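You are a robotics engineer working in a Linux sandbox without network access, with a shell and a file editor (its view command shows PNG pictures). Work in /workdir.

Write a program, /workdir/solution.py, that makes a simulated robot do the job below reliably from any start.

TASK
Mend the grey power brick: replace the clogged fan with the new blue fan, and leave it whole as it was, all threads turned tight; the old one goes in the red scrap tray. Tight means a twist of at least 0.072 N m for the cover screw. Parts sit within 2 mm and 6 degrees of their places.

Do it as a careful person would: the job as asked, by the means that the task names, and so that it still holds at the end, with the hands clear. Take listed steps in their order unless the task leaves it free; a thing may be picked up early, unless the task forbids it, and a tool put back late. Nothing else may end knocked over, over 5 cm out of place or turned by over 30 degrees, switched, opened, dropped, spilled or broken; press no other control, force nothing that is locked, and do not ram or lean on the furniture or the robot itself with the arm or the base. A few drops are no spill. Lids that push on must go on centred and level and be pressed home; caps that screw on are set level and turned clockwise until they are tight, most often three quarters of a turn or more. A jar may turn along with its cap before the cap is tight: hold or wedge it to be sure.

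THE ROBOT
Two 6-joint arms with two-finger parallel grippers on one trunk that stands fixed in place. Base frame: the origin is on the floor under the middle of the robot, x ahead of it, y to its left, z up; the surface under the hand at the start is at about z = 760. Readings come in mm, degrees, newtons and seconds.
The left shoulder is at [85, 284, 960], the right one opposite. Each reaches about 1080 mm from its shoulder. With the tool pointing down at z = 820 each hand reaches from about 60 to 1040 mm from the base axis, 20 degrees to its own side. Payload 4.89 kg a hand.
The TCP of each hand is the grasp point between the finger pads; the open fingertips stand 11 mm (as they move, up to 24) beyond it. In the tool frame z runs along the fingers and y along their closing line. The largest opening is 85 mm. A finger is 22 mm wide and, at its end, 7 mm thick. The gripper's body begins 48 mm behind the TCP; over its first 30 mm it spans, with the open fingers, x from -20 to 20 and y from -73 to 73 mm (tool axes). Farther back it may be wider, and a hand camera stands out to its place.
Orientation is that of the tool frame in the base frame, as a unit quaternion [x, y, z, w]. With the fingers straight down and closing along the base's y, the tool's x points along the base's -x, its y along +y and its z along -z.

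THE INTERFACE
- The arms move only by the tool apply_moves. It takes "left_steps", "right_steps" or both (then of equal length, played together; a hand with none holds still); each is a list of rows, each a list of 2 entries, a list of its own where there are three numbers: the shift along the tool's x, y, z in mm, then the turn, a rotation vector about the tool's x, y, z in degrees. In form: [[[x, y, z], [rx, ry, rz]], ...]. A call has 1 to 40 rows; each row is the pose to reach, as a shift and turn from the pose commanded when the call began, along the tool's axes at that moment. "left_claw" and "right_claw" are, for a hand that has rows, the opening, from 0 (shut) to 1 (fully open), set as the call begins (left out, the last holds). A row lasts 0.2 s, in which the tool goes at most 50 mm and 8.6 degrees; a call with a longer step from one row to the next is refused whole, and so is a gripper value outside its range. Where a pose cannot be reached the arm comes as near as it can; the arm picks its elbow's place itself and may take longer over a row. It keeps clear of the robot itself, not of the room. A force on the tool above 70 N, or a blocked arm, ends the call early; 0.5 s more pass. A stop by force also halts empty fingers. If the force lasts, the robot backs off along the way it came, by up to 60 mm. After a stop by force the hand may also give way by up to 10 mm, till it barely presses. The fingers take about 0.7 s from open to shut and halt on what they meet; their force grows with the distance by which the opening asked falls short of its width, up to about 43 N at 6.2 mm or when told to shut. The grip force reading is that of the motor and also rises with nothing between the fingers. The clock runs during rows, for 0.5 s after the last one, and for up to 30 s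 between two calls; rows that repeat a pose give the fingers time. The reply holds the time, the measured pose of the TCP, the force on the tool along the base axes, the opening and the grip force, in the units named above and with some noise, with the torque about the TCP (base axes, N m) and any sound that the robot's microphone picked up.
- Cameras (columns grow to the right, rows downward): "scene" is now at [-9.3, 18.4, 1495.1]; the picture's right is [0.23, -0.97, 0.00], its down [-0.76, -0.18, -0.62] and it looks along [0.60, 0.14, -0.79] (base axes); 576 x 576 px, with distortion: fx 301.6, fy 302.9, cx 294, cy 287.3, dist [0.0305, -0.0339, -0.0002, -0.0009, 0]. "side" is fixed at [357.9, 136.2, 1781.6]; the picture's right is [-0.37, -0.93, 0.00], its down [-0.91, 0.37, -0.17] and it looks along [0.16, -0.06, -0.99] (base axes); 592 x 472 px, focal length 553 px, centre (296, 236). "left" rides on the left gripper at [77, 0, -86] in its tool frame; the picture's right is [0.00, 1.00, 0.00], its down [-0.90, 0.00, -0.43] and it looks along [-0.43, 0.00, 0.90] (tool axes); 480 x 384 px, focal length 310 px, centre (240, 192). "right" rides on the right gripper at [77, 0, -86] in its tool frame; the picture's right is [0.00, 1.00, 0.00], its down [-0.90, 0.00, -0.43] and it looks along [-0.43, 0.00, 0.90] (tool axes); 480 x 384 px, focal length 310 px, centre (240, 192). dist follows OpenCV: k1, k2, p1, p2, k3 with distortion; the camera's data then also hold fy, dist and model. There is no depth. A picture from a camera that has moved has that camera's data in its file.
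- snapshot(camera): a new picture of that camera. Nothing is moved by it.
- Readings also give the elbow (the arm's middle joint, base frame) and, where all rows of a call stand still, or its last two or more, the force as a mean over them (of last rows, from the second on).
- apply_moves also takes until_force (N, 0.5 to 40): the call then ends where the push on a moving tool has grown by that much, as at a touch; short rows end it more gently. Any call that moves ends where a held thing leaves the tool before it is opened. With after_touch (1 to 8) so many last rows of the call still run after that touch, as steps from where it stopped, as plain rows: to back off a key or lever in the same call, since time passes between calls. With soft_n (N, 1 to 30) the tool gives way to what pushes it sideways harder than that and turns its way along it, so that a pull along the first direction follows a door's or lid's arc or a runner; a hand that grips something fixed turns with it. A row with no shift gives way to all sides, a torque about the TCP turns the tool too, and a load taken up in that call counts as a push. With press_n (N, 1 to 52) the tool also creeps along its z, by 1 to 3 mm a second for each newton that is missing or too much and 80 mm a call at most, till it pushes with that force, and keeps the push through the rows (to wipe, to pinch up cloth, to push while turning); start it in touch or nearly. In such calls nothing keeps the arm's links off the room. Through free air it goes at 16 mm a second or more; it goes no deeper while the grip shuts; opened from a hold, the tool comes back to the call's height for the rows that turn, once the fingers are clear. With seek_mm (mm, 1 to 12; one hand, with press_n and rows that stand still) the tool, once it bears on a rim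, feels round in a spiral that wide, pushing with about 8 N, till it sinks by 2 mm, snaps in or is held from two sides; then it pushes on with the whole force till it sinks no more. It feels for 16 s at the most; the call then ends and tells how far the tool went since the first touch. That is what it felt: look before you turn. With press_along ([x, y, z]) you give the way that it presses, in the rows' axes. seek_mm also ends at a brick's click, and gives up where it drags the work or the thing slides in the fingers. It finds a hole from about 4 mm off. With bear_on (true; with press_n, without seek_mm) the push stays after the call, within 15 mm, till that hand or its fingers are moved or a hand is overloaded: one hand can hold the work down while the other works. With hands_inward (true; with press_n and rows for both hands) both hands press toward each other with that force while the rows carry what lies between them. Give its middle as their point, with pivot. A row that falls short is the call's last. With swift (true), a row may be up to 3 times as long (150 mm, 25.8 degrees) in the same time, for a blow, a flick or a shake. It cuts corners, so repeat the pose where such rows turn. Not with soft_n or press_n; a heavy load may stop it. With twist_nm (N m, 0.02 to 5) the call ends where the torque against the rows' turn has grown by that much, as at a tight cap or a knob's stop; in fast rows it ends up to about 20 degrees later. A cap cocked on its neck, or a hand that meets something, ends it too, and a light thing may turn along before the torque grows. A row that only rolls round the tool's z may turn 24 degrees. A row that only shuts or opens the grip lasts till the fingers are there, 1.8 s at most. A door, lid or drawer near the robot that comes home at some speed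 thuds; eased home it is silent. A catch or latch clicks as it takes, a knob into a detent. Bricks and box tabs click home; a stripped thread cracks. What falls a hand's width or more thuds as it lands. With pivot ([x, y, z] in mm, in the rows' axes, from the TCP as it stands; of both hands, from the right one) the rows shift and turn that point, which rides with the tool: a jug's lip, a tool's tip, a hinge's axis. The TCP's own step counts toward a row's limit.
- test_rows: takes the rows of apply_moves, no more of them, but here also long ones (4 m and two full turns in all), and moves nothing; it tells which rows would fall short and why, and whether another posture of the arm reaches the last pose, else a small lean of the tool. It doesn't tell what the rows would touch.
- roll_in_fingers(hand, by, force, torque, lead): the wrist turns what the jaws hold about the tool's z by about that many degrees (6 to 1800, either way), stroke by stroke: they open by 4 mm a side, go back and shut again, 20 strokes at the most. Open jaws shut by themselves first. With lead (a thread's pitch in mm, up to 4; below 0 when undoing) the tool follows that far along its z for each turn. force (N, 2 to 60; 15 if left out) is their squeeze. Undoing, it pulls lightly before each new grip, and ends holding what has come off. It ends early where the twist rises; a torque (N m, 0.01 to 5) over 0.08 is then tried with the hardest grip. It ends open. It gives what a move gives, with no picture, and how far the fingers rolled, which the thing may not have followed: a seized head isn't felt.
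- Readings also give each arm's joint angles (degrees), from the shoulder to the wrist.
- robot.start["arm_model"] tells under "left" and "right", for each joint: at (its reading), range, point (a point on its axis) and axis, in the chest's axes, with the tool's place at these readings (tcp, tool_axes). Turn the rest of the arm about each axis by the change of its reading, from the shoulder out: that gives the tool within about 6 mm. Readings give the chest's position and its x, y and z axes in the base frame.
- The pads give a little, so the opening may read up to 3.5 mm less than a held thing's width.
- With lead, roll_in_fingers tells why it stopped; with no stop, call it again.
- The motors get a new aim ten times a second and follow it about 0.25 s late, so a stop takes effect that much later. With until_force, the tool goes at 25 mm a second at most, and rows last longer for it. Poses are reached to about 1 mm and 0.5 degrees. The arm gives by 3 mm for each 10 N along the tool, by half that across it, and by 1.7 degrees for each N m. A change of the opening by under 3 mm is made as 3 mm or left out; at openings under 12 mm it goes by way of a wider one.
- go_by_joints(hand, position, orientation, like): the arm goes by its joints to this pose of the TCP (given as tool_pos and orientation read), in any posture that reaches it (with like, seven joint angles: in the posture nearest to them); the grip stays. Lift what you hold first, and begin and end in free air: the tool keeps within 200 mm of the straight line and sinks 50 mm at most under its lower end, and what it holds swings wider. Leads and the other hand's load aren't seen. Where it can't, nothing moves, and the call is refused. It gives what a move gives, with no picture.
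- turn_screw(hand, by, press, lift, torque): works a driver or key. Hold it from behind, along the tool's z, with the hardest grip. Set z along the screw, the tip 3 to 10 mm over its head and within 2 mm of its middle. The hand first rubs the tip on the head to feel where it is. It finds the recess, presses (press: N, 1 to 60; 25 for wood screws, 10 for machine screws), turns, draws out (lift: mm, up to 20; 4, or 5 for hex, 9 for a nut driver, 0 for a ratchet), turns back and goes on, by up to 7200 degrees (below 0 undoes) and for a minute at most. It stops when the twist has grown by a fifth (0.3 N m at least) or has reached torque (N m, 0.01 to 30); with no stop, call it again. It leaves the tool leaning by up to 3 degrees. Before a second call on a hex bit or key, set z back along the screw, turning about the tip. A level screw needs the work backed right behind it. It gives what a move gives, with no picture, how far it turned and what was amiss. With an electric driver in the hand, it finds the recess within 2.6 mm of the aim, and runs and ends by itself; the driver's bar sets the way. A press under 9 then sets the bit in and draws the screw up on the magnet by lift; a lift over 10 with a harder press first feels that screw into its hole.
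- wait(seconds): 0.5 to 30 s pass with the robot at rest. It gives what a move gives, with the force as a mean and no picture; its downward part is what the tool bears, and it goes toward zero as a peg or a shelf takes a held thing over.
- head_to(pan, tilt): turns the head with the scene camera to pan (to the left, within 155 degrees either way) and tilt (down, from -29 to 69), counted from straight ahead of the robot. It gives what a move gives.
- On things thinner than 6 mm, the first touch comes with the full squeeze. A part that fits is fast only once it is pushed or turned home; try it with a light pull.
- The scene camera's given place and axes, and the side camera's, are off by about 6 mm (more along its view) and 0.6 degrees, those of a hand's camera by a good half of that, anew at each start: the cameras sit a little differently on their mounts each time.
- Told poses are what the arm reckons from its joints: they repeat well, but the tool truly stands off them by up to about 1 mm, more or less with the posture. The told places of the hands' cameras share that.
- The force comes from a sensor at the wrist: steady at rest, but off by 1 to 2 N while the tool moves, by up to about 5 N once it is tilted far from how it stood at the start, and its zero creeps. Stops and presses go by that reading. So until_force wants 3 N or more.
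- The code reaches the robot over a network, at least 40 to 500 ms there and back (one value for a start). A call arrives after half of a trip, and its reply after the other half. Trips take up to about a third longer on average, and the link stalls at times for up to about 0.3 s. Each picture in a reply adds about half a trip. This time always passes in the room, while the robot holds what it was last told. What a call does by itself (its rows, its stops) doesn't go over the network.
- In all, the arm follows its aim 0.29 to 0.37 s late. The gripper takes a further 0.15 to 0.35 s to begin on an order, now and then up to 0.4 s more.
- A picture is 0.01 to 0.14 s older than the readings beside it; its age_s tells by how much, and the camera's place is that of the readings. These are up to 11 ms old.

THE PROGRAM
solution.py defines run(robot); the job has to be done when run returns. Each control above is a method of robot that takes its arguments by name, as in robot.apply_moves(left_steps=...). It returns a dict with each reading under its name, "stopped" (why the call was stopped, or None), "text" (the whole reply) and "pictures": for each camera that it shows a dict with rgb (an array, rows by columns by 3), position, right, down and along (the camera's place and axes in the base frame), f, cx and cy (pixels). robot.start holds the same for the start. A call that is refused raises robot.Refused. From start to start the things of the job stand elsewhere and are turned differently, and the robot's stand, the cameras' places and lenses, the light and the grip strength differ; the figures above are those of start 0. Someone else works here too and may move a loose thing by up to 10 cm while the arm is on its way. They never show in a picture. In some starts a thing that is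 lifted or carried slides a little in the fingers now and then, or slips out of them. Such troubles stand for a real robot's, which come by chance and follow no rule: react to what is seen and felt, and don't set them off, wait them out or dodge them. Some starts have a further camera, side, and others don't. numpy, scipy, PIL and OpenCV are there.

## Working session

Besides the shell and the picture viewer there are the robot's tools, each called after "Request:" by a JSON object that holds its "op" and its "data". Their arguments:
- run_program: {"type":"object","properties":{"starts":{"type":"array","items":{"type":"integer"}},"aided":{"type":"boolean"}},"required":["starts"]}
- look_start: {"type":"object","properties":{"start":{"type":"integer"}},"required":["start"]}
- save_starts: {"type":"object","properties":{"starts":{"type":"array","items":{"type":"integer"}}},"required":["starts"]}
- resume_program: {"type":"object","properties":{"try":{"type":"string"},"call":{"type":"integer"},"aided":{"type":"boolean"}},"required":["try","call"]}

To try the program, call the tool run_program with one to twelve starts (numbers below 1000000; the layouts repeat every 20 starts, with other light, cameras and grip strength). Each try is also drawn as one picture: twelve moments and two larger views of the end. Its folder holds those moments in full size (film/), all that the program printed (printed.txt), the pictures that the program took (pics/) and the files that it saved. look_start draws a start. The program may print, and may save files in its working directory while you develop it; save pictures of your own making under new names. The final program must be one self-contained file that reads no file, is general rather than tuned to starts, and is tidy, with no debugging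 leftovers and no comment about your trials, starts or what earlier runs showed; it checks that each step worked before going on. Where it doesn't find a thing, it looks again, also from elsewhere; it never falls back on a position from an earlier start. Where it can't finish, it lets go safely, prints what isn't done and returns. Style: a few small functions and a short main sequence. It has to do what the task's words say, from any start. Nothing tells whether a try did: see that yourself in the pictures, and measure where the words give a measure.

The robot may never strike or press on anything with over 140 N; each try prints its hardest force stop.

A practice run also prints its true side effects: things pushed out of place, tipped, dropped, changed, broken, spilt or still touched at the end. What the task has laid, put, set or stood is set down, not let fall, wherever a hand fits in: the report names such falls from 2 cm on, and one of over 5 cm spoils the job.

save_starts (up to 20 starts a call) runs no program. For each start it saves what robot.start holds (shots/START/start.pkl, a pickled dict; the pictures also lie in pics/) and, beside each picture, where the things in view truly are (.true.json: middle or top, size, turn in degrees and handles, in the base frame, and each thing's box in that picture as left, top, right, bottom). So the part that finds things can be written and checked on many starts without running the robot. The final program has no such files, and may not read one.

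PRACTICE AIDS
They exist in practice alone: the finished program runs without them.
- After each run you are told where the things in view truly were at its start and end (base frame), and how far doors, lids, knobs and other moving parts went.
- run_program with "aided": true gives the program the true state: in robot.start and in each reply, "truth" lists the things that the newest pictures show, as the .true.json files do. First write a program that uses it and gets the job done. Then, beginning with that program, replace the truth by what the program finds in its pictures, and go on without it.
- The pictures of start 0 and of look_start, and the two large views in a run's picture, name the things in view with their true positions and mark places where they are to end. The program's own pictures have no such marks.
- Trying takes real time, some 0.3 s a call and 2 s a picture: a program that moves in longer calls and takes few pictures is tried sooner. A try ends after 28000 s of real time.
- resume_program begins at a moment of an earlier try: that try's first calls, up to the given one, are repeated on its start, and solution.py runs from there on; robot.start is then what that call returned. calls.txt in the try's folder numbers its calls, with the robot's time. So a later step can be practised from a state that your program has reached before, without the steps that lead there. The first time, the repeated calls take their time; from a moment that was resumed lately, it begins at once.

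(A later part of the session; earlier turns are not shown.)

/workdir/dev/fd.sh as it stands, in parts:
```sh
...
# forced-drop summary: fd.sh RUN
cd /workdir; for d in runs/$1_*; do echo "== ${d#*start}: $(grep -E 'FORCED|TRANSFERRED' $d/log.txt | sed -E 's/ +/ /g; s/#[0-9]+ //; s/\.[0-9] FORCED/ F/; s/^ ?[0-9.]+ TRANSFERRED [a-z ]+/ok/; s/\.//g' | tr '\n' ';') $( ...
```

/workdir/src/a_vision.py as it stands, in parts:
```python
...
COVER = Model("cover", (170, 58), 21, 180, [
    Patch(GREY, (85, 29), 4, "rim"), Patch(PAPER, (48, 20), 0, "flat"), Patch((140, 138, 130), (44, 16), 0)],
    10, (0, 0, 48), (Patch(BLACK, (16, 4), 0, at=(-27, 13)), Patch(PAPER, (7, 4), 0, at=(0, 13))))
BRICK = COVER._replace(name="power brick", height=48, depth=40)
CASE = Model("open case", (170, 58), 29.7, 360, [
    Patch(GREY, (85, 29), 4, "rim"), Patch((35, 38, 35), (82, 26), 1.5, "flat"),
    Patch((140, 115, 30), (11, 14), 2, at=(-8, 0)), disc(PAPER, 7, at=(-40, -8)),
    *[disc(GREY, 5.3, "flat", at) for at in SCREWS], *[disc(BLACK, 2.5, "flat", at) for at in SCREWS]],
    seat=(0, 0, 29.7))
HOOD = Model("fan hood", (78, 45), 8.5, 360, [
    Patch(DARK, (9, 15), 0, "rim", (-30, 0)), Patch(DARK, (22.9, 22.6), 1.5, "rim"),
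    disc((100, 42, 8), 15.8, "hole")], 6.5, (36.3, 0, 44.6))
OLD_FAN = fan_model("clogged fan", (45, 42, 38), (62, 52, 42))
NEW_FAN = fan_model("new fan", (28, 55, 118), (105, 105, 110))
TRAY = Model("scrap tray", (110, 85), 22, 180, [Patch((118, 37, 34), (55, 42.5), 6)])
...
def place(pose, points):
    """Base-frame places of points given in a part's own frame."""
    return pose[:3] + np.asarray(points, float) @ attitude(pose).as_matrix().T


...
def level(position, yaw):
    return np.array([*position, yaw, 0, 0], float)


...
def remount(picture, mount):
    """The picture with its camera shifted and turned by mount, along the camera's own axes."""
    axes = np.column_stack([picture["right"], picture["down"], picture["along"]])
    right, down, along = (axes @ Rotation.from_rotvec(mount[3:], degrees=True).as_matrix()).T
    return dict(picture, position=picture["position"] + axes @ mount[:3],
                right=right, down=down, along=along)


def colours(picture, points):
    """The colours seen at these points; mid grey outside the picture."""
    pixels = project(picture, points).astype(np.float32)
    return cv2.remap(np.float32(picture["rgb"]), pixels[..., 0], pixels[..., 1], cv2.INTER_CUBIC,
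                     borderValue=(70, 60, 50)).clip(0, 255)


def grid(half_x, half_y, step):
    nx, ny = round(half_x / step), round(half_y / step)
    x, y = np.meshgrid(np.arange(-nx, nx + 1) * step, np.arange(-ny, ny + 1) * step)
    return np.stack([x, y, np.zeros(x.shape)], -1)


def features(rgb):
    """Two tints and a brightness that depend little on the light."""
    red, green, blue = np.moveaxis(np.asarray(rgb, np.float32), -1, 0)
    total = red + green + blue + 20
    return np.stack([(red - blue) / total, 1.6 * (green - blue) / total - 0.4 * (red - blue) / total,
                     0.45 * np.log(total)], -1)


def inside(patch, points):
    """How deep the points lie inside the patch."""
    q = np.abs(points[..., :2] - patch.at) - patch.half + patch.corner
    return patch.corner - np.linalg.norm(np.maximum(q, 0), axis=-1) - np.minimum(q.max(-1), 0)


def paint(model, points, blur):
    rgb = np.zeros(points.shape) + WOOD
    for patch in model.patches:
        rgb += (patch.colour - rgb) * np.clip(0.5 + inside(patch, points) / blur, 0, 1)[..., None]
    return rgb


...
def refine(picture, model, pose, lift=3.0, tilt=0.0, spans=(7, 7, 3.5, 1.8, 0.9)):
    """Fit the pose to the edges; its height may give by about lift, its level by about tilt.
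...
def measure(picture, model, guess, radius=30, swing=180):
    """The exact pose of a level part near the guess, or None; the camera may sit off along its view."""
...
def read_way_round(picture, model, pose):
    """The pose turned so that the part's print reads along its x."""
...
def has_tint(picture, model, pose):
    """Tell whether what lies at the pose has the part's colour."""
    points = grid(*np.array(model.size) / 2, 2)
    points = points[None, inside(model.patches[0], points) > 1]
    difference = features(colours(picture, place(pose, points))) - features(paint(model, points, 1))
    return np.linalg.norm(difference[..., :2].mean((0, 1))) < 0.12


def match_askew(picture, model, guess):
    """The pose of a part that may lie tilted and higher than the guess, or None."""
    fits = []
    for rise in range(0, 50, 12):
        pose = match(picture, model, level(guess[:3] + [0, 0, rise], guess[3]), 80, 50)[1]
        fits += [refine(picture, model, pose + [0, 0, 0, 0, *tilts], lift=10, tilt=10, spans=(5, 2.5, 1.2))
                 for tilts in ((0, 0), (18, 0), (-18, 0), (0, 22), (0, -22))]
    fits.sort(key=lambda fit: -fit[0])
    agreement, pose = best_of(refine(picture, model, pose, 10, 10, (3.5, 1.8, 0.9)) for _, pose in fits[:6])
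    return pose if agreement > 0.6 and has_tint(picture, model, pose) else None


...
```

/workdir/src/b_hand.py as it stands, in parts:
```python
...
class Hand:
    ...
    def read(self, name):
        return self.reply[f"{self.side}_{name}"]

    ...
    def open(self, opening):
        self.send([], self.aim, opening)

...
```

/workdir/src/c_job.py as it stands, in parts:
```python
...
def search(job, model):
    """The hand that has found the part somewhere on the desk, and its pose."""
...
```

```bash
cd /workdir && ls runs | sed 's/_.*//' | uniq -c | awk '{printf "%s:%s ",$2,$1}'; echo; for f in runs/*/log.txt; do if ! grep -q FORCED $f; then grep -H -E 'RAISED Slipped|left the tool' $f | head -3 | sed -E 's/ +/ /g; s/runs\///; s/\/log.txt//' | cut -c1-230; fi; done | grep -v '^05[0-2]x' | awk '{k=$1; if(c[k]++<2) print}' | tail -60
```

```text
002:1 003:1 004:1 005:1 006:1 007:1 008:1 009:1 010:1 011:1 012:1 013:1 014:1 015:1 016:1 017:1 018:1 019:1 020:1 021:1 022:1 023:1 024:1 025:1 026:1 027:8 028:1 029:4 030:1 031:4 032:1 033:1 034:1 035:1 036:1 037:1 038:8 039:1 040:1 041:1 042:1 043:1 044:1 045:12 046:1 047:1 048:1 049:1 050:4 051:4 052:1 053:1 054:1 055:1 056:1 057:1 058:8 059:6 060:10 061:12 062:8 063:12 064:10 065:1 066:1 067:1 068:10 
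035_start19: 687.8 #42 mv l 15 {'twist_nm': 0.08, 'left_claw': 0.0} [316.2, 697.4, 835.8] j7 17.7 F [-0.2, 0.2, 1.6] Tz 0.0 op 0.0 gf 19.7 stopped in row 8 (left hand): the held thing left the tool; the commanded pose is now the m
035_start19: 704.6 #50 mv l 15 {'twist_nm': 0.08, 'left_claw': 0.0} [316.1, 697.7, 836.1] j7 110.0 F [0.4, 0.1, 1.6] Tz 0.0 op 0.0 gf 19.4 stopped in row 4 (left hand): the held thing left the tool; the commanded pose is now the m
038_start2: 570.5 #297 mv l 4 {'left_claw': 0.282} [850.8, 61.7, 856.5] j7 -76.4 F [0.0, -0.1, -0.3] Tz -0.01 op 23.9 gf 0.1 stopped in row 4 (left hand): the held thing left the tool; the commanded pose is now the measured one
038_start3: 701.4 #306 mv l 4 {'left_claw': 0.282} [755.0, 111.1, 860.1] j7 -47.2 F [0.3, -0.1, 0.2] Tz 0.0 op 22.5 gf 0.1 stopped in row 4 (left hand): the held thing left the tool; the commanded pose is now the measured one
038_start9: 327.8 #141 mv l 7 [730.6, 174.5, 838.2] j7 48.9 F [0.4, -0.1, -0.5] Tz 0.01 op 0.0 gf 4.1 stopped in row 7 (left hand): the held thing left the tool; the commanded pose is now the measured one
038_start9: 327.8 #141 carry (left [738.4 186.19 780.42 219.23 0. 0. ]) RAISED Slipped(array([718.35, 152.85, 828.45, 219.54, 0. , 0. ]))
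045_start10: 464.5 #232 mv l 4 {'left_claw': 0.424} [639.0, 42.8, 873.1] j7 8.8 F [-0.3, -0.4, -0.3] Tz -0.02 op 36.8 gf 0.1 stopped in row 4 (left hand): the held thing left the tool; the commanded pose is now the measured one
045_start11: 473.3 #231 mv l 4 {'left_claw': 0.424} [760.1, 29.1, 865.1] j7 9.8 F [-0.1, -0.5, 0.1] Tz -0.02 op 36.5 gf 0.0 stopped in row 4 (left hand): the held thing left the tool; the commanded pose is now the measured one
045_start12: 518.2 #232 mv l 4 {'left_claw': 0.424} [760.0, 127.0, 864.9] j7 8.0 F [-0.6, -0.2, -0.8] Tz -0.03 op 36.3 gf 0.0 stopped in row 4 (left hand): the held thing left the tool; the commanded pose is now the measured one
045_start13: 544.7 #288 mv l 4 {'left_claw': 0.424} [845.5, 155.7, 872.1] j7 44.3 F [0.0, -0.4, 0.4] Tz -0.03 op 34.9 gf 0.1 stopped in row 4 (left hand): the held thing left the tool; the commanded pose is now the measured one
045_start14: 450.7 #229 mv l 4 {'left_claw': 0.424} [679.1, 25.6, 864.9] j7 20.5 F [0.0, 0.3, -1.0] Tz -0.02 op 35.8 gf 0.0 stopped in row 4 (left hand): the held thing left the tool; the commanded pose is now the measured one
045_start18: 361.6 #176 mv l 14 {'swift': 1} [551.8, -80.7, 830.1] j7 -74.7 F [0.6, 0.5, -0.4] Tz 0.0 op 0.0 gf 21.1 stopped in row 12 (left hand): the held thing left the tool; the commanded pose is now the measured one
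045_start18: 361.6 #176 carry (left [ 528.89 -101.74 774.42 56.57 0. 0. ]) RAISED Slipped(array([569.27, -62.78, 816.37, 81.86, 0. , 0. ]))
045_start20: 536.4 #235 mv l 4 {'left_claw': 0.424} [732.4, 192.8, 865.9] j7 7.4 F [0.1, 0.1, -0.6] Tz -0.02 op 36.3 gf 0.1 stopped in row 4 (left hand): the held thing left the tool; the commanded pose is now the measured one
045_start21: 425.7 #219 mv l 12 [600.2, -84.7, 830.0] j7 78.3 F [0.0, 0.5, -0.3] Tz 0.01 op 0.0 gf 29.9 stopped in row 11 (left hand): the held thing left the tool; the commanded pose is now the measured one
045_start21: 425.7 #219 carry (left [ 577.53 -122.8 799.82 228.04 0. 0. ]) RAISED Slipped(array([612.94, -63.54, 815.7 , 224.48, 0. , 0. ]))
045_start37: 624.4 #299 mv l 4 {'left_claw': 0.424} [859.5, 88.7, 870.0] j7 -30.7 F [0.4, -0.1, -0.2] Tz 0.01 op 36.0 gf 0.2 stopped in row 4 (left hand): the held thing left the tool; the commanded pose is now the measured one
045_start39: 522.2 #263 mv l 4 {'left_claw': 0.424} [357.3, 593.0, 873.7] j7 1.9 F [-0.4, -0.4, -0.2] Tz 0.0 op 36.8 gf 0.1 stopped in row 4 (left hand): the held thing left the tool; the commanded pose is now the measured one
050_start10: 572.9 #304 mv l 5 [693.2, 182.5, 837.7] j7 -49.5 F [-0.9, -0.6, 0.0] Tz -0.01 op 0.0 gf 12.7 stopped in row 5 (left hand): the held thing left the tool; the commanded pose is now the measured one
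050_start10: 572.9 #304 carry (left [693.41 182.27 780.92 301.09 0. 0. ]) RAISED Slipped(array([681.81, 160.64, 828.25, 307.13, 0. , 0. ]))
050_start12:1292.9 #663 mv l 1 [803.7, 38.4, 836.9] j7 -15.3 F [0.2, 0.0, -0.1] Tz -0.01 op 0.0 gf 23.6 stopped in row 1 (left hand): the held thing left the tool; the commanded pose is now the measured one
050_start12:1353.5 #694 mv l 1 [804.1, 53.5, 840.7] j7 -15.0 F [0.1, 0.9, 2.0] Tz -0.02 op 0.0 gf 21.3 stopped in row 1 (left hand): the held thing left the tool; the commanded pose is now the measured one
054_start14: 477.3 #134 carry (left [718.27 60.75 807.82 223.22 0. 0. ]) RAISED Slipped(array([717.7 , 61.45, 806.43, 223.33, 0. , 0. ]))
058_start1: 317.4 #159 mv l 11 [600.7, -96.2, 838.6] j7 80.6 F [0.1, -0.1, 0.2] Tz -0.01 op 47.2 gf 1.1 stopped in row 11 (left hand): the held thing left the tool; the commanded pose is now the measured one
058_start1: 317.4 #159 take_out (cover) RAISED Slipped(array([600.81, -96.22, 819.02, 227.22, 0. , 0. ]))
060_start100: 538.6 #231 mv l 4 {'left_claw': 0.424} [732.7, 195.3, 870.7] j7 6.3 F [0.2, 0.0, -0.3] Tz -0.01 op 34.8 gf 0.0 stopped in row 4 (left hand): the held thing left the tool; the commanded pose is now the measured one
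060_start102: 563.8 #281 mv l 4 {'left_claw': 0.424} [847.8, 64.1, 869.1] j7 -31.0 F [-0.4, 0.8, 0.3] Tz 0.0 op 36.5 gf 0.1 stopped in row 4 (left hand): the held thing left the tool; the commanded pose is now the measured one
060_start104: 684.5 #305 mv l 4 {'left_claw': 0.424} [859.3, 100.2, 862.4] j7 47.4 F [-1.5, -0.6, -2.0] Tz -0.01 op 35.7 gf 0.1 stopped in row 4 (left hand): the held thing left the tool; the commanded pose is now the measured one
060_start104: 701.9 #314 mv l 5 [773.8, 197.6, 829.5] j7 86.5 F [-1.7, 0.1, -2.2] Tz 0.0 op 46.8 gf 1.1 stopped in row 5 (left hand): the held thing left the tool; the commanded pose is now the measured one
060_start106: 472.4 #232 mv l 4 {'left_claw': 0.424} [738.3, 185.6, 873.9] j7 9.1 F [-0.3, -0.3, -1.0] Tz 0.01 op 36.0 gf 0.0 stopped in row 4 (left hand): the held thing left the tool; the commanded pose is now the measured one
060_start108: 435.1 #230 mv l 4 {'left_claw': 0.424} [668.7, 189.0, 867.4] j7 -10.0 F [-0.5, -0.2, 0.1] Tz -0.01 op 36.4 gf 0.1 stopped in row 4 (left hand): the held thing left the tool; the commanded pose is now the measured one
060_start110: 472.1 #233 mv l 4 {'left_claw': 0.424} [636.5, 48.4, 871.4] j7 8.0 F [-0.8, 0.6, -0.3] Tz -0.01 op 36.4 gf 0.0 stopped in row 4 (left hand): the held thing left the tool; the commanded pose is now the measured one
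060_start113: 565.2 #289 mv l 4 {'left_claw': 0.424} [844.5, 159.8, 871.8] j7 44.1 F [0.3, -0.1, -0.3] Tz 0.0 op 36.1 gf 0.0 stopped in row 4 (left hand): the held thing left the tool; the commanded pose is now the measured one
060_start115: 531.8 #248 mv l 4 {'left_claw': 0.424} [594.9, 77.0, 866.8] j7 14.8 F [-0.3, -0.5, -0.1] Tz 0.0 op 36.3 gf 0.3 stopped in row 4 (left hand): the held thing left the tool; the commanded pose is now the measured one
060_start115: 547.5 #257 mv l 5 [679.8, -59.3, 836.1] j7 -52.3 F [-0.3, -0.4, 0.2] Tz 0.0 op 36.6 gf 1.7 stopped in row 5 (left hand): the held thing left the tool; the commanded pose is now the measured one
060_start117: 614.6 #300 mv l 4 {'left_claw': 0.424} [862.9, 88.2, 871.7] j7 -30.0 F [-0.2, 0.2, -0.3] Tz -0.04 op 36.9 gf 0.1 stopped in row 4 (left hand): the held thing left the tool; the commanded pose is now the measured one
060_start119: 490.8 #254 mv l 4 {'left_claw': 0.424} [355.8, 593.9, 868.9] j7 1.9 F [0.2, 0.5, -0.3] Tz -0.01 op 35.6 gf 0.1 stopped in row 4 (left hand): the held thing left the tool; the commanded pose is now the measured one
061_start201: 663.5 #278 mv l 4 {'left_claw': 0.424} [579.6, -124.1, 871.1] j7 38.6 F [-0.1, -0.4, 0.2] Tz -0.01 op 35.7 gf 0.1 stopped in row 4 (left hand): the held thing left the tool; the commanded pose is now the measured one
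061_start203: 497.7 #233 mv l 4 {'left_claw': 0.424} [702.9, 101.5, 870.8] j7 45.5 F [-0.4, 0.4, 0.6] Tz 0.0 op 36.4 gf 0.1 stopped in row 4 (left hand): the held thing left the tool; the commanded pose is now the measured one
061_start205: 489.5 #246 mv l 4 {'left_claw': 0.424} [658.4, 58.0, 866.9] j7 9.4 F [-0.1, -0.4, 0.1] Tz -0.02 op 36.4 gf 0.1 stopped in row 4 (left hand): the held thing left the tool; the commanded pose is now the measured one
061_start207: 477.9 #230 mv l 4 {'left_claw': 0.424} [683.3, 98.4, 870.5] j7 22.2 F [-0.4, 0.3, -0.6] Tz 0.0 op 36.3 gf 0.2 stopped in row 4 (left hand): the held thing left the tool; the commanded pose is now the measured one
061_start209: 516.9 #246 mv l 4 {'left_claw': 0.424} [604.1, -12.6, 866.1] j7 21.1 F [-0.6, -0.8, -0.4] Tz -0.02 op 36.4 gf 0.1 stopped in row 4 (left hand): the held thing left the tool; the commanded pose is now the measured one
061_start211: 500.9 #233 mv l 4 {'left_claw': 0.424} [756.9, 29.5, 864.8] j7 9.9 F [1.1, 0.0, 0.2] Tz -0.01 op 36.5 gf 0.0 stopped in row 4 (left hand): the held thing left the tool; the commanded pose is now the measured one
061_start212: 289.0 #139 mv l 11 [782.0, 150.4, 835.8] j7 50.0 F [0.0, 0.3, -0.1] Tz -0.02 op 37.9 gf 1.8 stopped in row 10 (left hand): the held thing left the tool; the commanded pose is now the measured one
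061_start212: 289.0 #139 take_out (cover) RAISED Slipped(array([781.83, 150.08, 816.92, 219.45, 0. , 0. ]))
061_start218: 532.6 #229 mv l 4 {'left_claw': 0.424} [760.0, 139.5, 871.8] j7 -10.6 F [0.2, 0.1, -0.6] Tz -0.02 op 36.3 gf 0.1 stopped in row 4 (left hand): the held thing left the tool; the commanded pose is now the measured one
061_start222: 650.4 #306 mv l 4 {'left_claw': 0.424} [853.0, 65.3, 869.0] j7 -31.1 F [0.7, -0.4, 0.1] Tz -0.01 op 35.6 gf 0.0 stopped in row 4 (left hand): the held thing left the tool; the commanded pose is now the measured one
061_start222: 669.6 #317 mv l 5 [859.3, 279.7, 838.0] j7 -31.0 F [0.6, -0.6, 0.0] Tz -0.02 op 36.0 gf 1.9 stopped in row 5 (left hand): the held thing left the tool; the commanded pose is now the measured one
061_start239: 607.6 #257 mv l 4 {'left_claw': 0.424} [353.7, 593.9, 869.2] j7 1.4 F [0.3, -0.2, -0.5] Tz 0.0 op 36.5 gf 0.0 stopped in row 4 (left hand): the held thing left the tool; the commanded pose is now the measured one
063_start1300: 496.7 #230 mv l 4 {'left_claw': 0.424} [734.7, 187.6, 874.6] j7 6.6 F [-0.2, 0.1, 0.1] Tz -0.02 op 34.6 gf 0.1 stopped in row 4 (left hand): the held thing left the tool; the commanded pose is now the measured one
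063_start1321: 513.0 #252 mv l 4 {'left_claw': 0.424} [581.0, -123.2, 870.4] j7 39.0 F [-0.8, -0.3, -1.2] Tz -0.03 op 36.5 gf 0.1 stopped in row 4 (left hand): the held thing left the tool; the commanded pose is now the measured o
063_start1342: 637.1 #282 mv l 4 {'left_claw': 0.424} [851.5, 62.0, 868.9] j7 -31.0 F [-0.4, 0.0, 0.4] Tz 0.01 op 36.4 gf 0.1 stopped in row 4 (left hand): the held thing left the tool; the commanded pose is now the measured one
063_start1363: 462.2 #233 mv l 4 {'left_claw': 0.424} [698.7, 100.5, 865.8] j7 44.6 F [0.2, -0.4, -0.2] Tz -0.03 op 36.4 gf 0.1 stopped in row 4 (left hand): the held thing left the tool; the commanded pose is now the measured one
063_start1384: 617.4 #295 mv l 4 {'left_claw': 0.424} [862.4, 104.8, 868.7] j7 47.6 F [0.0, -0.4, -0.3] Tz 0.0 op 36.4 gf 0.0 stopped in row 4 (left hand): the held thing left the tool; the commanded pose is now the measured one
063_start1405: 563.6 #245 mv l 4 {'left_claw': 0.424} [662.0, 56.3, 870.8] j7 9.9 F [0.3, 0.5, -0.6] Tz -0.02 op 36.9 gf 0.2 stopped in row 4 (left hand): the held thing left the tool; the commanded pose is now the measured one
063_start1426: 443.5 #233 mv l 4 {'left_claw': 0.424} [743.0, 187.3, 870.4] j7 9.2 F [0.0, -0.1, 0.4] Tz -0.03 op 35.5 gf 0.0 stopped in row 4 (left hand): the held thing left the tool; the commanded pose is now the measured one
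063_start1447: 465.4 #232 mv l 4 {'left_claw': 0.424} [685.1, 96.3, 860.2] j7 22.7 F [0.7, 0.8, -0.3] Tz -0.01 op 36.0 gf 0.0 stopped in row 4 (left hand): the held thing left the tool; the commanded pose is now the measured one
063_start1468: 457.8 #233 mv l 4 {'left_claw': 0.424} [686.9, 216.3, 871.1] j7 -19.2 F [-0.1, 0.3, -0.8] Tz -0.02 op 34.8 gf 0.1 stopped in row 4 (left hand): the held thing left the tool; the commanded pose is now the measured on
063_start1510: 453.4 #233 mv l 4 {'left_claw': 0.424} [637.4, 45.6, 870.3] j7 6.8 F [-1.1, 0.8, -0.5] Tz -0.02 op 37.2 gf 0.1 stopped in row 4 (left hand): the held thing left the tool; the commanded pose is now the measured one
063_start1531: 516.0 #231 mv l 4 {'left_claw': 0.424} [755.9, 27.9, 870.6] j7 10.1 F [-0.3, 0.1, 0.3] Tz 0.0 op 35.6 gf 0.1 stopped in row 4 (left hand): the held thing left the tool; the commanded pose is now the measured one
```

```bash
cd /workdir && cat dev/ask.py | head -30; ls runs/063_start1300 | head -30; cat > dev/chk.py <<'E'
import glob, json, pickle, re, sys
import numpy as np
from PIL import Image
exec(open('/workdir/src/a_vision.py').read())
M={m.name:m for m in (COVER,BRICK,CASE,HOOD,OLD_FAN,NEW_FAN,TRAY)}
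def load(d,f,mount):
    j=json.load(open(f'{d}/pics/{f[:-4]}.json')); p={k:(np.array(v,float) if isinstance(v,list) else v) for k,v in j.items()}
    p['rgb']=np.array(Image.open(f'{d}/pics/{f}').convert('RGB')); return remount(p,mount)
def tint(picture, model, pose):
    points = grid(*np.array(model.size) / 2, 2)
    points = points[None, inside(model.patches[0], points) > 1]
    difference = features(colours(picture, place(pose, points))) - features(paint(model, points, 1))
    return np.linalg.norm(difference[..., :2].mean((0, 1)))
def inks(picture, model, pose):
    def ink(turned):
        inked, blank = (colours(picture, place(turned, grid(*patch.half, 0.5) + [*patch.at, 0])).mean() for patch in model.text)
        return inked / blank
    return sorted(round(float(ink(level(pose[:3], pose[3] + turn))),2) for turn in range(0, 360, model.period))
T={};I=[]
for d in sorted(sum((glob.glob(f'/workdir/runs/{r}_*') for r in ('060','061','063','064','068')),[])):
    st=sorted(glob.glob(d+'/state_undo_screws.pkl'))
    if not st: continue
    mounts=pickle.load(open(st[0],'rb'))['_mounts']; on=False; pic=None
    for l in open(d+'/log.txt'):
        if '===== undo_screws' in l: on=True
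        if ' pic ' in l: pic=l.split()[-1]
        if not on: continue
        m=re.search(r' locate \((left|right) ([a-z ]+) \[.*-> \[(.*)\]',l)
        r=re.search(r' read_way_round \((new fan) \[.*-> \[(.*)\]',l)
        if m and m[2] not in('power brick',):
            mo=mounts[m[1]=='right']; pose=np.array(m[3].split(),float)
            T.setdefault(m[2],[]).append((round(float(tint(load(d,pic,mo),M[m[2]],pose)),3),d[-13:],l.split()[0]))
        if r:
            side=pic.split('_')[1][:-4]; pose=np.array(r[2].split(),float); p=load(d,pic,mounts[side=='right'])
            pose=refine(p,NEW_FAN,pose,spans=(3.5,1.8,.9))[1]
            I.append((inks(p,NEW_FAN,pose),d[-13:],l.split()[0],pic))
for k,v in T.items(): v.sort(); print(k,len(v),'median',v[len(v)//2][0],'top',[x[0] for x in v[-14:]],v[-1][1:])
I.sort(); print(len(I)); [print(x) for x in I[:2]+I[len(I)//2:len(I)//2+1]+I[-22:]]
E
python dev/chk.py
```

```text
"""offline test of match_askew on all rescue pictures: python dev/ask.py RUNGLOB..."""
import sys, re, glob, json, time
from multiprocessing import Pool
exec(open('/workdir/src/a_vision.py').read())
from PIL import Image
np.set_printoptions(precision=0, suppress=True, linewidth=200)
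M = {m.name: m for m in (COVER, HOOD, OLD_FAN, NEW_FAN)}
def load(f):
    d = {k: np.array(v) if isinstance(v, list) else v for k, v in json.load(open(f[:-4] + '.json')).items()}
    d['rgb'] = np.array(Image.open(f).convert('RGB')); return d
def cases(globs):
    out = []
    for g in globs:
        for f in sorted(glob.glob(f'/workdir/runs/{g}/log.txt')):
            pic = None; seen = []
            for l in open(f):
                if '    pic ' in l: pic = l.split()[-1]
                m = re.search(r'match_askew \(([a-z ]+) \[(.*?)\]\).*-> \((\S+) \[(.*?)\]', l)
                if m:
                    guess = np.array(m[2].split(), float)
                    if any(n == m[1] and np.abs(p - guess).max() < 3 for n, p in seen): continue
                    seen.append((m[1], guess)); out.append((f[:-7] + 'pics/' + pic, m[1], guess, float(m[3]), np.array(m[4].split(), float)))
    return out
def tint(pic, model, pose):
    points = grid(*np.array(model.size) / 2, 2); points = points[None, inside(model.patches[0], points) > 1]
    d = features(colours(pic, place(pose, points))) - features(paint(model, points, 1))
    return np.linalg.norm(d[..., :2].mean((0, 1)))
def one(c):
    cv2.setNumThreads(1); f, name, guess, a0, p0 = c; pic = load(f); t = time.process_time()
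    a, p = match_askew(pic, M[name], guess)
calls.txt
film
film.png
log.txt
map_close_up.png
map_fit_new_fan.png
map_get_bearings.png
map_make_room.png
map_open_up.png
map_put_brick_back.png
map_scrap_old_fan.png
map_tighten_screws.png
map_undo_screws.png
pics
printed.txt
solution.py
state_close_up.pkl
state_fit_new_fan.pkl
state_get_bearings.pkl
state_make_room.pkl
state_open_up.pkl
state_put_brick_back.pkl
state_scrap_old_fan.pkl
state_survey.pkl
state_tighten_screws.pkl
state_undo_screws.pkl
open case 389 median 0.026 top [0.09, 0.091, 0.093, 0.094, 0.097, 0.098, 0.098, 0.1, 0.101, 0.102, 0.102, 0.103, 0.113, 0.113] ('/061_start203', '459.0')
scrap tray 130 median 0.032 top [0.083, 0.083, 0.086, 0.087, 0.089, 0.09, 0.09, 0.091, 0.094, 0.106, 0.115, 0.118, 0.123, 0.128] ('ns/064_start2', '567.3')
new fan 95 median 0.036 top [0.106, 0.117, 0.119, 0.122, 0.233, 0.233, 0.234, 0.234, 0.235, 0.235, 0.235, 0.235, 0.236, 0.236] ('s/068_start11', '805.3')
fan hood 72 median 0.035 top [0.053, 0.054, 0.055, 0.06, 0.063, 0.082, 0.124, 0.129, 0.137, 0.137, 0.139, 0.14, 0.142, 0.142] ('ns/064_start1', '665.2')
cover 66 median 0.024 top [0.035, 0.038, 0.04, 0.04, 0.04, 0.042, 0.046, 0.047, 0.048, 0.056, 0.056, 0.061, 0.061, 0.068] ('/060_start119', '498.1')
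clogged fan 17 median 0.028 top [0.019, 0.02, 0.021, 0.024, 0.027, 0.028, 0.032, 0.035, 0.041, 0.044, 0.062, 0.118, 0.124, 0.124] ('ns/064_start2', '545.6')
95
([0.63, 0.85, 0.85, 0.95], 'ns/064_start7', '628.2', '337_left.png')
([0.64, 0.84, 0.84, 0.93], '/060_start106', '406.8', '230_left.png')
([0.77, 0.88, 0.92, 0.92], 'ns/068_start2', '532.7', '314_left.png')
([0.83, 0.9, 0.96, 0.97], 's/068_start11', '658.2', '381_left.png')
([0.84, 0.88, 0.96, 1.01], 's/068_start11', '743.9', '439_left.png')
([0.84, 0.89, 0.91, 0.99], 's/068_start11', '508.3', '283_left.png')
([0.84, 0.9, 0.92, 0.99], '/060_start117', '508.1', '285_right.png')
([0.84, 0.9, 0.93, 0.95], '/060_start104', '535.6', '274_right.png')
([0.84, 0.9, 0.95, 0.96], 's/068_start11', '785.1', '468_left.png')
([0.84, 0.9, 0.96, 0.99], 's/068_start11', '805.3', '483_left.png')
([0.86, 0.86, 0.92, 0.96], '063_start1300', '425.0', '229_left.png')
([0.86, 0.89, 0.94, 0.95], '063_start1426', '383.9', '230_left.png')
([0.87, 0.91, 0.91, 0.98], '/060_start113', '466.7', '272_right.png')
([0.93, 0.97, 1.07, 2.11], 'ns/064_start2', '592.4', '344_right.png')
([0.93, 1.01, 1.12, 1.18], 'ns/068_start4', '557.6', '323_right.png')
([0.94, 1.03, 1.07, 2.38], 'ns/064_start2', '850.8', '513_right.png')
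([0.94, 1.05, 1.09, 2.17], 'ns/064_start2', '734.9', '439_right.png')
([0.96, 1.01, 1.17, 2.05], 'ns/064_start2', '677.6', '401_right.png')
([0.96, 1.03, 1.12, 1.96], 'ns/064_start2', '621.6', '363_right.png')
([0.97, 0.98, 1.02, 1.07], 'ns/068_start0', '429.9', '251_left.png')
([0.97, 1.0, 1.09, 2.02], 'ns/064_start2', '908.5', '551_right.png')
([0.98, 1.02, 1.04, 2.37], 'ns/064_start2', '762.0', '457_right.png')
([0.99, 0.99, 1.01, 1.01], 'ns/068_start0', '454.7', '265_left.png')
([0.99, 1.11, 1.12, 2.14], 'ns/064_start2', '790.7', '476_right.png')
([1.01, 1.05, 1.18, 1.8], 'ns/064_start2', '648.9', '382_right.png')
```

```bash
cd /workdir && cat > dev/hub.py <<'E'
src=open('/workdir/dev/chk.py').read().split('T={};I=[]')[0]; exec(src)
from PIL import ImageDraw
C=[]
for d in sorted(sum((glob.glob(f'/workdir/runs/{r}_*') for r in ('060','061','063','068')),[])):
    st=sorted(glob.glob(d+'/state_undo_screws.pkl'))
    mounts=pickle.load(open(st[0],'rb'))['_mounts']; n=0
    for l in open(d+'/log.txt'):
        if ' pic ' in l: pic=l.split()[-1]
        r=re.search(r' read_way_round \((new fan) \[.*-> \[(.*)\]',l)
        if r and (n<1 or d.endswith(('8_start0','8_start4'))):
            n+=1
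            side=pic.split('_')[1][:-4]; pose=np.array(r[2].split(),float); p=load(d,pic,mounts[side=='right'])
            pose=refine(p,NEW_FAN,pose,spans=(3.5,1.8,.9))[1]
            C.append((d.split('/')[-1].replace('start',''),inks(p,NEW_FAN,pose),colours(p,place(pose,grid(21,21,0.3)))[::-1],p,pose))
pickle.dump(C,open('/workdir/dev/hubs.pkl','wb'))
W=141; im=Image.new('RGB',(W*10,(W+12)*5))
for i,(n,k,c,_,_) in enumerate(C[:50]):
    im.paste(Image.fromarray(np.uint8(np.clip(c*200/np.percentile(c,98),0,255))),(i%10*W,i//10*(W+12)+12)); ImageDraw.Draw(im).text((i%10*W,i//10*(W+12)),f'{n} {k[0]} {k[1]}',fill=(255,255,0))
im.save('/workdir/dev/m.png')
E
python dev/hub.py
```

```text
(no output)
```

View /workdir/dev/m.png

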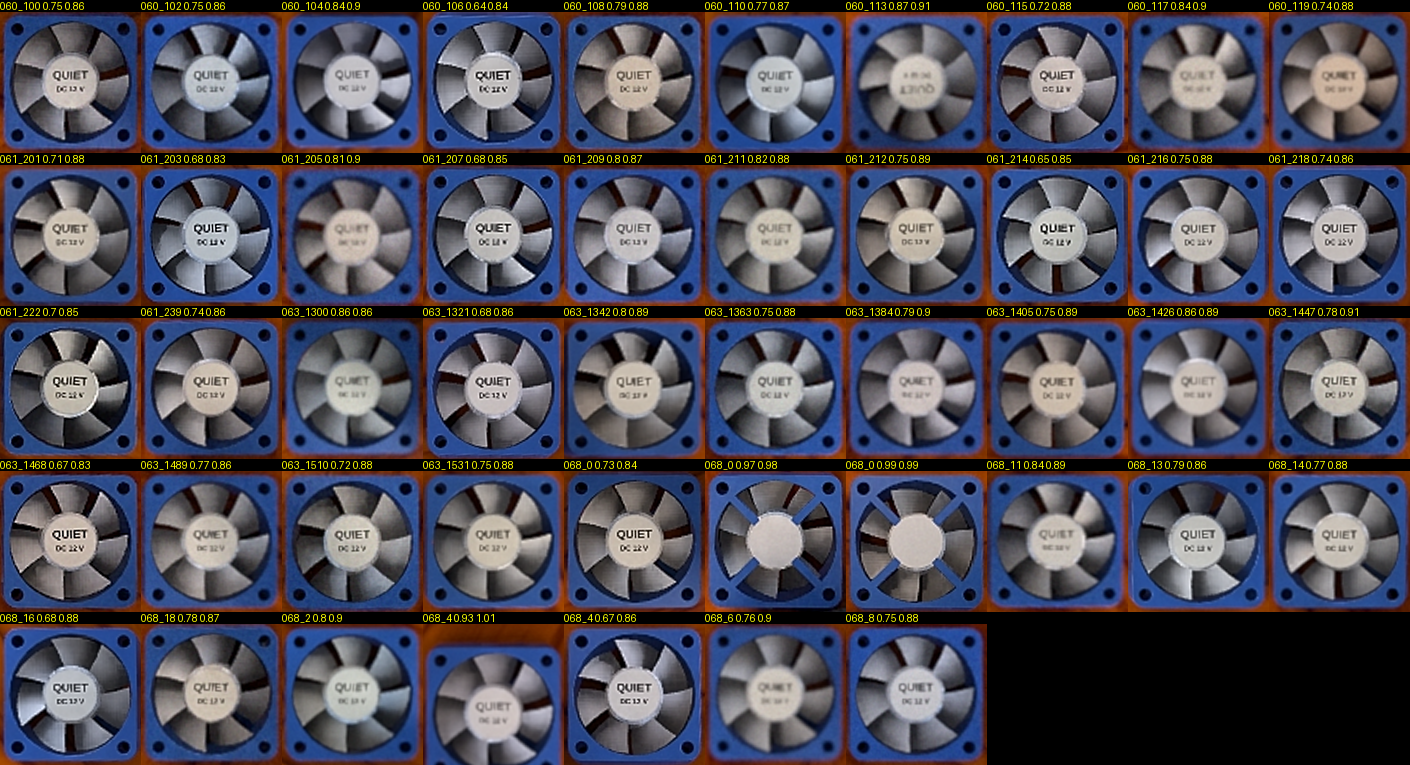

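```bash
cd /workdir && cat > dev/hub2.py <<'E'
src=open('/workdir/dev/chk.py').read().split('T={};I=[]')[0]; exec(src)
C=pickle.load(open('/workdir/dev/hubs.pkl','rb'))
G=[]
for n,k,c,p,pose in C:
    if n=='060_113': pose=pose+[0,0,0,180,0,0]
    if k[0]>0.92 and n=='068_4': pose=measure(p,NEW_FAN,pose); pose=read_way_round(p,NEW_FAN,pose)
    G.append((n,k[0]>0.95,p,pose))
av=np.mean([(lambda c:c/np.percentile(c,90))(colours(p,place(pose,grid(8,8,1))).mean(-1)) for n,u,p,pose in G if not u],0)
np.set_printoptions(linewidth=200); print((av[::-1]*100).round().astype(int))
def test(name,ink,blank):
    out=[];ups=[]
    for n,u,p,pose in G:
        def f(t):
            q=level(pose[:3],pose[3]+t); a,b=(colours(p,place(q,grid(*h,0.5)+[*at,0])).mean() for h,at in (ink,blank)); return a/b
        v=[f(t) for t in (0,90,180,270)]
        (ups.append(round(min(v),2)) if u else out.append((round(min(v[1:])-v[0],3),round(v[0],2),n)))
    out.sort(); print(name,[(float(o[0]),o[2]) for o in out[:4]],'median',out[len(out)//2][0],'max ink',max(o[1] for o in out),'upside',ups)
test('now',((4.5,1),(0,2)),((2.5,.5),(0,5.3)))
test('hub',((4.5,1),(0,2)),((5,5),(0,0)))
test('hub2',((4.5,.5),(0,2)),((5,5),(0,0)))
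test('gap',((4.5,.5),(0,2)),((4.5,.5),(0,-.3)))
test('below',((4.5,.5),(0,2)),((4.5,1),(0,-1)))
test('below2',((4.5,.5),(0,2)),((4.5,.5),(0,-1)))
test('below3',((4.,.5),(0,2)),((4.5,0),(0,-.5)))
for n,u,p,pose in G:
    s=features(colours(p,place(pose,[[(a,b,0) for a,b in product((9,-9),repeat=2)]])))[...,0].mean()
    print(round(float(s),2),'U' if u else '',end='; ')
E
python dev/hub2.py
```

```text
[[ 52  44  36  32  44  66  77  79  81  79  76  59  35  23  67  73  71]
 [ 56  50  44  65  79  94  97  98  98  98  97  92  79  61  75  67  65]
 [ 63  56  70  89  98  97  97  97  97  97  96  97  97  86  74  63  57]
 [ 68  70  88  97  96  96  97  97  97  96  97  96  96  97  85  65  47]
 [ 70  80  97  98 100  98  98  98  99 100 101 100 102  99  97  78  43]
 [ 65  93  98  73  59  82  68  77  69  62  66  77  41  73  98  93  58]
 [ 76  97  99  50 112  53  67  76  69  61  72  99  52 103  96  98  70]
 [ 80  97  97  95  40  96  75  76  84  80  66  89  76  99  97  98  76]
 [ 81  97  96  97 101  98  97  98  97  98  98  97  97  96  97  98  79]
 [ 79  97  96  97  90  98  88  98  92  94  99  96  94  97  96  98  78]
 [ 74  97  96  98  62  55  88  98  66  81  94  59  90  97  97  97  75]
 [ 75  93  96  97  88  98  85  99  84  88  95  94  99  96  97  92  62]
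 [ 62  80  97  96  96  96  96  96  97  97  97  97  96  97  97  80  42]
 [ 21  63  88  97  96  96  96  96  96  96  96  96  97  98  88  53  31]
 [ 19  33  68  88  97  97  96  96  96  96  96  96  97  88  60  21  22]
 [ 27  32  43  69  81  93  97  97  97  97  97  93  82  78  50  16  16]
 [ 34  39  45  53  65  75  77  79  80  78  73  68  66  70  76  56  17]]
now [(-0.039000000804662704, '060_113'), (0.006000000052154064, '063_1300'), (0.03700000047683716, '063_1426'), (0.05000000074505806, '068_11')] median 0.114 max ink 0.91 upside [np.float32(0.97), np.float32(0.99)]
hub [(0.04899999871850014, '060_117'), (0.05999999865889549, '068_4'), (0.061000000685453415, '063_1426'), (0.06499999761581421, '068_2')] median 0.124 max ink 0.91 upside [np.float32(0.99), np.float32(0.99)]
hub2 [(-0.020999999716877937, '061_209'), (-0.014000000432133675, '060_108'), (-0.007000000216066837, '063_1342'), (-0.007000000216066837, '061_218')] median 0.037 max ink 0.9 upside [np.float32(0.99), np.float32(0.99)]
gap [(0.006000000052154064, '060_108'), (0.008999999612569809, '061_209'), (0.017999999225139618, '063_1447'), (0.023000000044703484, '061_218')] median 0.062 max ink 0.85 upside [np.float32(0.98), np.float32(0.99)]
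below [(0.008999999612569809, '061_209'), (0.023000000044703484, '060_108'), (0.029999999329447746, '061_212'), (0.03099999949336052, '063_1447')] median 0.099 max ink 0.91 upside [np.float32(0.98), np.float32(0.99)]
below2 [(0.041999999433755875, '068_4'), (0.04699999839067459, '061_209'), (0.04699999839067459, '061_212'), (0.05000000074505806, '060_108')] median 0.102 max ink 0.9 upside [np.float32(0.98), np.float32(0.99)]
below3 [(-0.05000000074505806, '063_1510'), (-0.03400000184774399, '061_218'), (-0.029999999329447746, '068_13'), (-0.024000000208616257, '063_1447')] median 0.028 max ink 0.85 upside [np.float32(0.97), np.float32(0.99)]
-0.01 ; -0.05 ; -0.03 ; -0.06 ; 0.03 ; -0.06 ; -0.0 ; -0.0 ; 0.01 ; 0.05 ; 0.0 ; -0.06 ; 0.01 ; -0.02 ; -0.05 ; 0.0 ; 0.02 ; -0.01 ; -0.02 ; -0.07 ; -0.05 ; -0.01 ; -0.01 ; -0.02 ; 0.02 ; -0.02 ; -0.01 ; 0.01 ; 0.0 ; -0.0 ; 0.02 ; -0.01 ; 0.02 ; 0.02 ; -0.04 ; -0.33 U; -0.29 U; 0.0 ; -0.02 ; -0.02 ; -0.06 ; 0.01 ; -0.03 ; -0.01 ; -0.01 ; -0.0 ; -0.04 ; 
```

```bash
cd /workdir && ls dev shots | head -70 | tr '\n' ' '; echo; python - <<'E'
import json,glob,numpy as np
for s in range(20):
    T={}
    for f in glob.glob(f'shots/{s}/pics/*.true.json')+glob.glob(f'shots/{s}/*.true.json'):
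        j=json.load(open(f)); j=j if isinstance(j,list) else j.get('things',j)
        for t in j: T[t['name']]=t
    g=lambda k:[(T[n].get('centre') or T[n].get('top'))[:2]+[T[n].get('yaw')] for n in T if n==k]
    print(s,*[f"{k[:5]} {np.round(g(k)[0]).astype(int).tolist() if g(k) else None}" for k in ('grey power brick','new blue fan','red scrap tray','laptop')])
E
grep -l "mv r" runs/06[013]*/log.txt | wc -l; for f in runs/06[013]*/log.txt; do grep -m1 'twist_nm' $f | awk '{print $4}'; done | sort | uniq -c; grep -c shift_brick runs/06[013]*/log.txt | grep -v ':0'
```

```text
dev: a.png ask.py build.sh chk.py cov.sh cyc.sh e1.py e2.py e3.py exp1.py exp10.py exp11.py exp12.py exp2.py exp3.py exp4.py exp5.py exp6.py exp7.py exp8.py exp9.py fd.sh hub.py hub2.py hubs.pkl lg.sh lib0.py lib1.py m.png m_scene_0.png m_scene_12.png m_scene_18.png m_scene_6.png m_side_0.png m_side_12.png m_side_18.png m_side_6.png mk.py mont.py sum.py summ.py t1.py t10.py t11.py t12.py t13.py t14.py t15.py t16.py t17.py t2.py t3.py t4.py t5.py t6.py t7.py t8.py t9.py tq.py tq2.py tv.py x_cov.py x_hood.py x_side.py  shots: 0 1 10 
0 grey  [759, 216, -137] new b [681, 106, 23] red s [387, -52, -138] lapto [885, -21, 177]
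1 grey  [602, -94, -134] new b [758, 174, -151] red s [452, -90, -112] lapto None
2 grey  [867, 87, -92] new b [773, -10, -68] red s [772, -166, -103] lapto None
3 grey  [711, 136, -106] new b [575, -18, -77] red s [406, -106, 129] lapto None
4 grey  [865, 138, -101] new b [851, -44, 31] red s [793, -221, -70] lapto None
5 grey  [689, 75, -146] new b [450, 20, -134] red s [395, -113, -110] lapto None
6 grey  [766, 213, -135] new b [562, 24, 148] red s [444, -111, -101] lapto None
7 grey  [705, 126, -130] new b [582, -4, -5] red s [349, -82, -137] lapto None
8 grey  [697, 204, -155] new b [558, 110, -110] red s [459, 33, -36] lapto None
9 grey  [634, 10, -141] new b [456, -27, -103] red s [404, -150, -101] lapto [885, -92, 177]
10 grey  [669, 68, -150] new b [777, 274, -29] red s [399, -59, -104] lapto None
11 grey  [786, 51, -145] new b [643, -73, -79] red s [523, -166, -169] lapto None
12 grey  [783, 151, -141] new b [615, 32, -89] red s [458, -114, 171] lapto [956, -92, 177]
13 grey  [850, 194, -100] new b [879, -49, 88] red s [790, -270, -96] lapto None
14 grey  [706, 53, -138] new b [579, -47, 113] red s [438, -80, 125] lapto None
15 grey  [624, 100, -140] new b [454, 133, -141] red s [379, 28, -143] lapto None
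16 grey  [767, 108, -121] new b [657, -23, 98] red s [462, -152, -143] lapto None
17 grey  [885, 120, -90] new b [888, -78, -66] red s [790, -194, 65] lapto None
18 grey  [796, 149, -156] new b [655, 54, 150] red s [528, -102, 146] lapto None
19 grey  [361, 653, -81] new b [435, 496, 174] red s [337, 194, -59] lapto None
34
     34 l
runs/060_start102/log.txt:2
runs/060_start117/log.txt:2
runs/060_start119/log.txt:2
runs/061_start222/log.txt:2
runs/061_start239/log.txt:2
runs/063_start1342/log.txt:2
runs/063_start1468/log.txt:1
```

```bash
cd /workdir && sed -n 30,50p dev/ask.py; cat > dev/ask2.py <<'E'
import sys, re, glob, json, time
from multiprocessing import Pool
exec(open('/workdir/src/a_vision.py').read().replace("return pose if agreement > 0.6 and has_tint(picture, model, pose) else None","return agreement, pose"))
from PIL import Image
np.set_printoptions(precision=0, suppress=True, linewidth=200)
M = {m.name: m for m in (COVER, HOOD, OLD_FAN, NEW_FAN)}
def load(f):
    d = {k: np.array(v) if isinstance(v, list) else v for k, v in json.load(open(f[:-4] + '.json')).items()}
    d['rgb'] = np.array(Image.open(f).convert('RGB')); return d
out=[]
for f in sorted(glob.glob('/workdir/runs/06[48]*/log.txt')):
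    seen=[]
    for l in open(f):
        if '    pic ' in l: pic = l.split()[-1]
        m = re.search(r'match_askew \(([a-z ]+) \[(.*?)\]\)', l)
        if m:
            guess = np.array(m[2].split(), float)
            if any(n == m[1] and np.abs(p - guess).max() < 3 for n, p in seen): continue
            seen.append((m[1], guess)); out.append((f[:-7] + 'pics/' + pic, m[1], guess))
def tint(pic, model, pose):
    points = grid(*np.array(model.size) / 2, 2); points = points[None, inside(model.patches[0], points) > 1]
    d = features(colours(pic, place(pose, points))) - features(paint(model, points, 1))
    return np.linalg.norm(d[..., :2].mean((0, 1)))
def one(c):
    cv2.setNumThreads(1); f, name, guess = c; pic = load(f)
    a, p = match_askew(pic, M[name], guess); return round(float(tint(pic,M[name],p)),3), round(float(a),2), name, f[14:], p
with Pool(4) as P: R=P.map(one,out)
print(len(R))
for r in sorted(R,key=lambda r:r[0]):
    if r[0]>0.09 and r[1]>0.55: print(*r)
E
time python dev/ask2.py
```

```text
    a, p = match_askew(pic, M[name], guess)
    same = np.abs(p - p0).max() < 5
    return f"{f[14:-4].replace('/pics/', ' ').replace('_start', '/')} {name[-7:]} {a0:.2f}->{a:.2f} tint {tint(pic, M[name], p):.2f} {time.process_time() - t:.0f}s " + ('' if same else f'{p0} {p}'), same and a0 > 0.65 and a > 0.65
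if __name__ == '__main__':
    with Pool() as pool: r = pool.map(one, cases(sys.argv[1:]))
    print(*[t for t, ok in r if not ok], sep='\n'); print('same:', ' '.join(t.split(None, 2)[2].replace(' tint ', '/')[:-1] for t, ok in r if ok))
114
0.146 0.79 cover 068_start16/pics/411_left.png [750. 371. 797. 225.   1. -57.]
0.195 0.75 clogged fan 064_start2/pics/302_right.png [ 774. -156.  773.  -12.    0.   -0.]
0.196 0.72 clogged fan 064_start2/pics/247_left.png [790. -20. 767. -62.   1.  -0.]
0.197 0.73 clogged fan 068_start11/pics/246_left.png [646. -77. 768. 192.   1.   1.]
0.2 0.71 clogged fan 068_start18/pics/217_left.png [659.  53. 770. 150.   0.   0.]
0.204 0.78 clogged fan 068_start11/pics/259_left.png [644. -76. 767. 190.   0.   1.]
0.21 0.82 clogged fan 068_start14/pics/278_left.png [574. -46. 771. 203.   0.   0.]
0.21 0.77 clogged fan 068_start18/pics/219_left.png [658.  53. 770. 150.   0.   0.]
0.221 0.67 clogged fan 064_start2/pics/291_right.png [ 772. -159.  780.  -12.    3.   -5.]
0.261 0.74 clogged fan 068_start8/pics/264_left.png [554. 113. 775. 160.   0.  -0.]
0.624 0.6 fan hood 064_start0/pics/310_left.png [672. 100. 781. 290.  -9.  -6.]
0.638 0.65 fan hood 064_start0/pics/201_left.png [682. 115. 784. 197.  11. -10.]
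real	1m55.109s
user	3m46.968s
sys	0m0.233s
```

```bash
cd /workdir && cat > dev/chk2.py <<'E'
src=open('/workdir/dev/chk.py').read().split('T={};I=[]')[0]; exec(src)
def tint(picture, model, pose):
    points = grid(*np.array(model.size) / 2, 2)
    points = points[None, inside(model.patches[0], points) > 1]
    seen, own = (features(rgb)[0, :, :2] for rgb in (colours(picture, place(pose, points)), paint(model, points, 1)))
    if model.period!=90: return np.linalg.norm((seen-own).mean(0)),0
    frame=np.hypot(*points[0,:,:2].T)>19; hub=np.hypot(*points[0,:,:2].T)<7
    return np.linalg.norm((seen-own).mean(0)), seen[frame,0].mean()-seen[hub,0].mean(), seen[frame,0].mean()
T={}
for d in sorted(sum((glob.glob(f'/workdir/runs/{r}_*') for r in ('060','061','063','064','068')),[])):
    mounts=pickle.load(open(d+'/state_undo_screws.pkl','rb'))['_mounts']; on=False; pic=None
    for l in open(d+'/log.txt'):
        if ' pic ' in l: pic=l.split()[-1]
        m=re.search(r' locate \((left|right) ([a-z ]+fan) \[.*-> \[(.*)\]',l)
        if m:
            p=load(d,pic,mounts[m[1]=='right']); pose=np.array(m[3].split(),float)
            T.setdefault(m[2],[]).append(tint(p,M[m[2]],pose))
np.set_printoptions(precision=2,suppress=True,linewidth=200)
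for k,v in T.items():
    v=np.array(v); print(k); [print(np.sort(v[:,i])[[0,1,2,len(v)//2]], np.sort(v[:,i])[-14:]) for i in (1,2)]
E
python dev/chk2.py
```

```text
new fan
[-0.39 -0.38 -0.38 -0.35] [-0.02 -0.02  0.02  0.02  0.03  0.05  0.05  0.06  0.06  0.06  0.06  0.06  0.06  0.06]
[-0.4  -0.39 -0.38 -0.33] [0.04 0.04 0.04 0.04 0.04 0.04 0.04 0.04 0.04 0.04 0.04 0.05 0.05 0.05]
clogged fan
[-0.03 -0.03 -0.03  0.03] [-0.03 -0.03 -0.01 -0.01 -0.01  0.03  0.03  0.04  0.04  0.04  0.07  0.07  0.12  0.17]
[0.01 0.02 0.05 0.07] [0.05 0.05 0.06 0.06 0.06 0.07 0.08 0.08 0.08 0.1  0.13 0.14 0.19 0.23]
```

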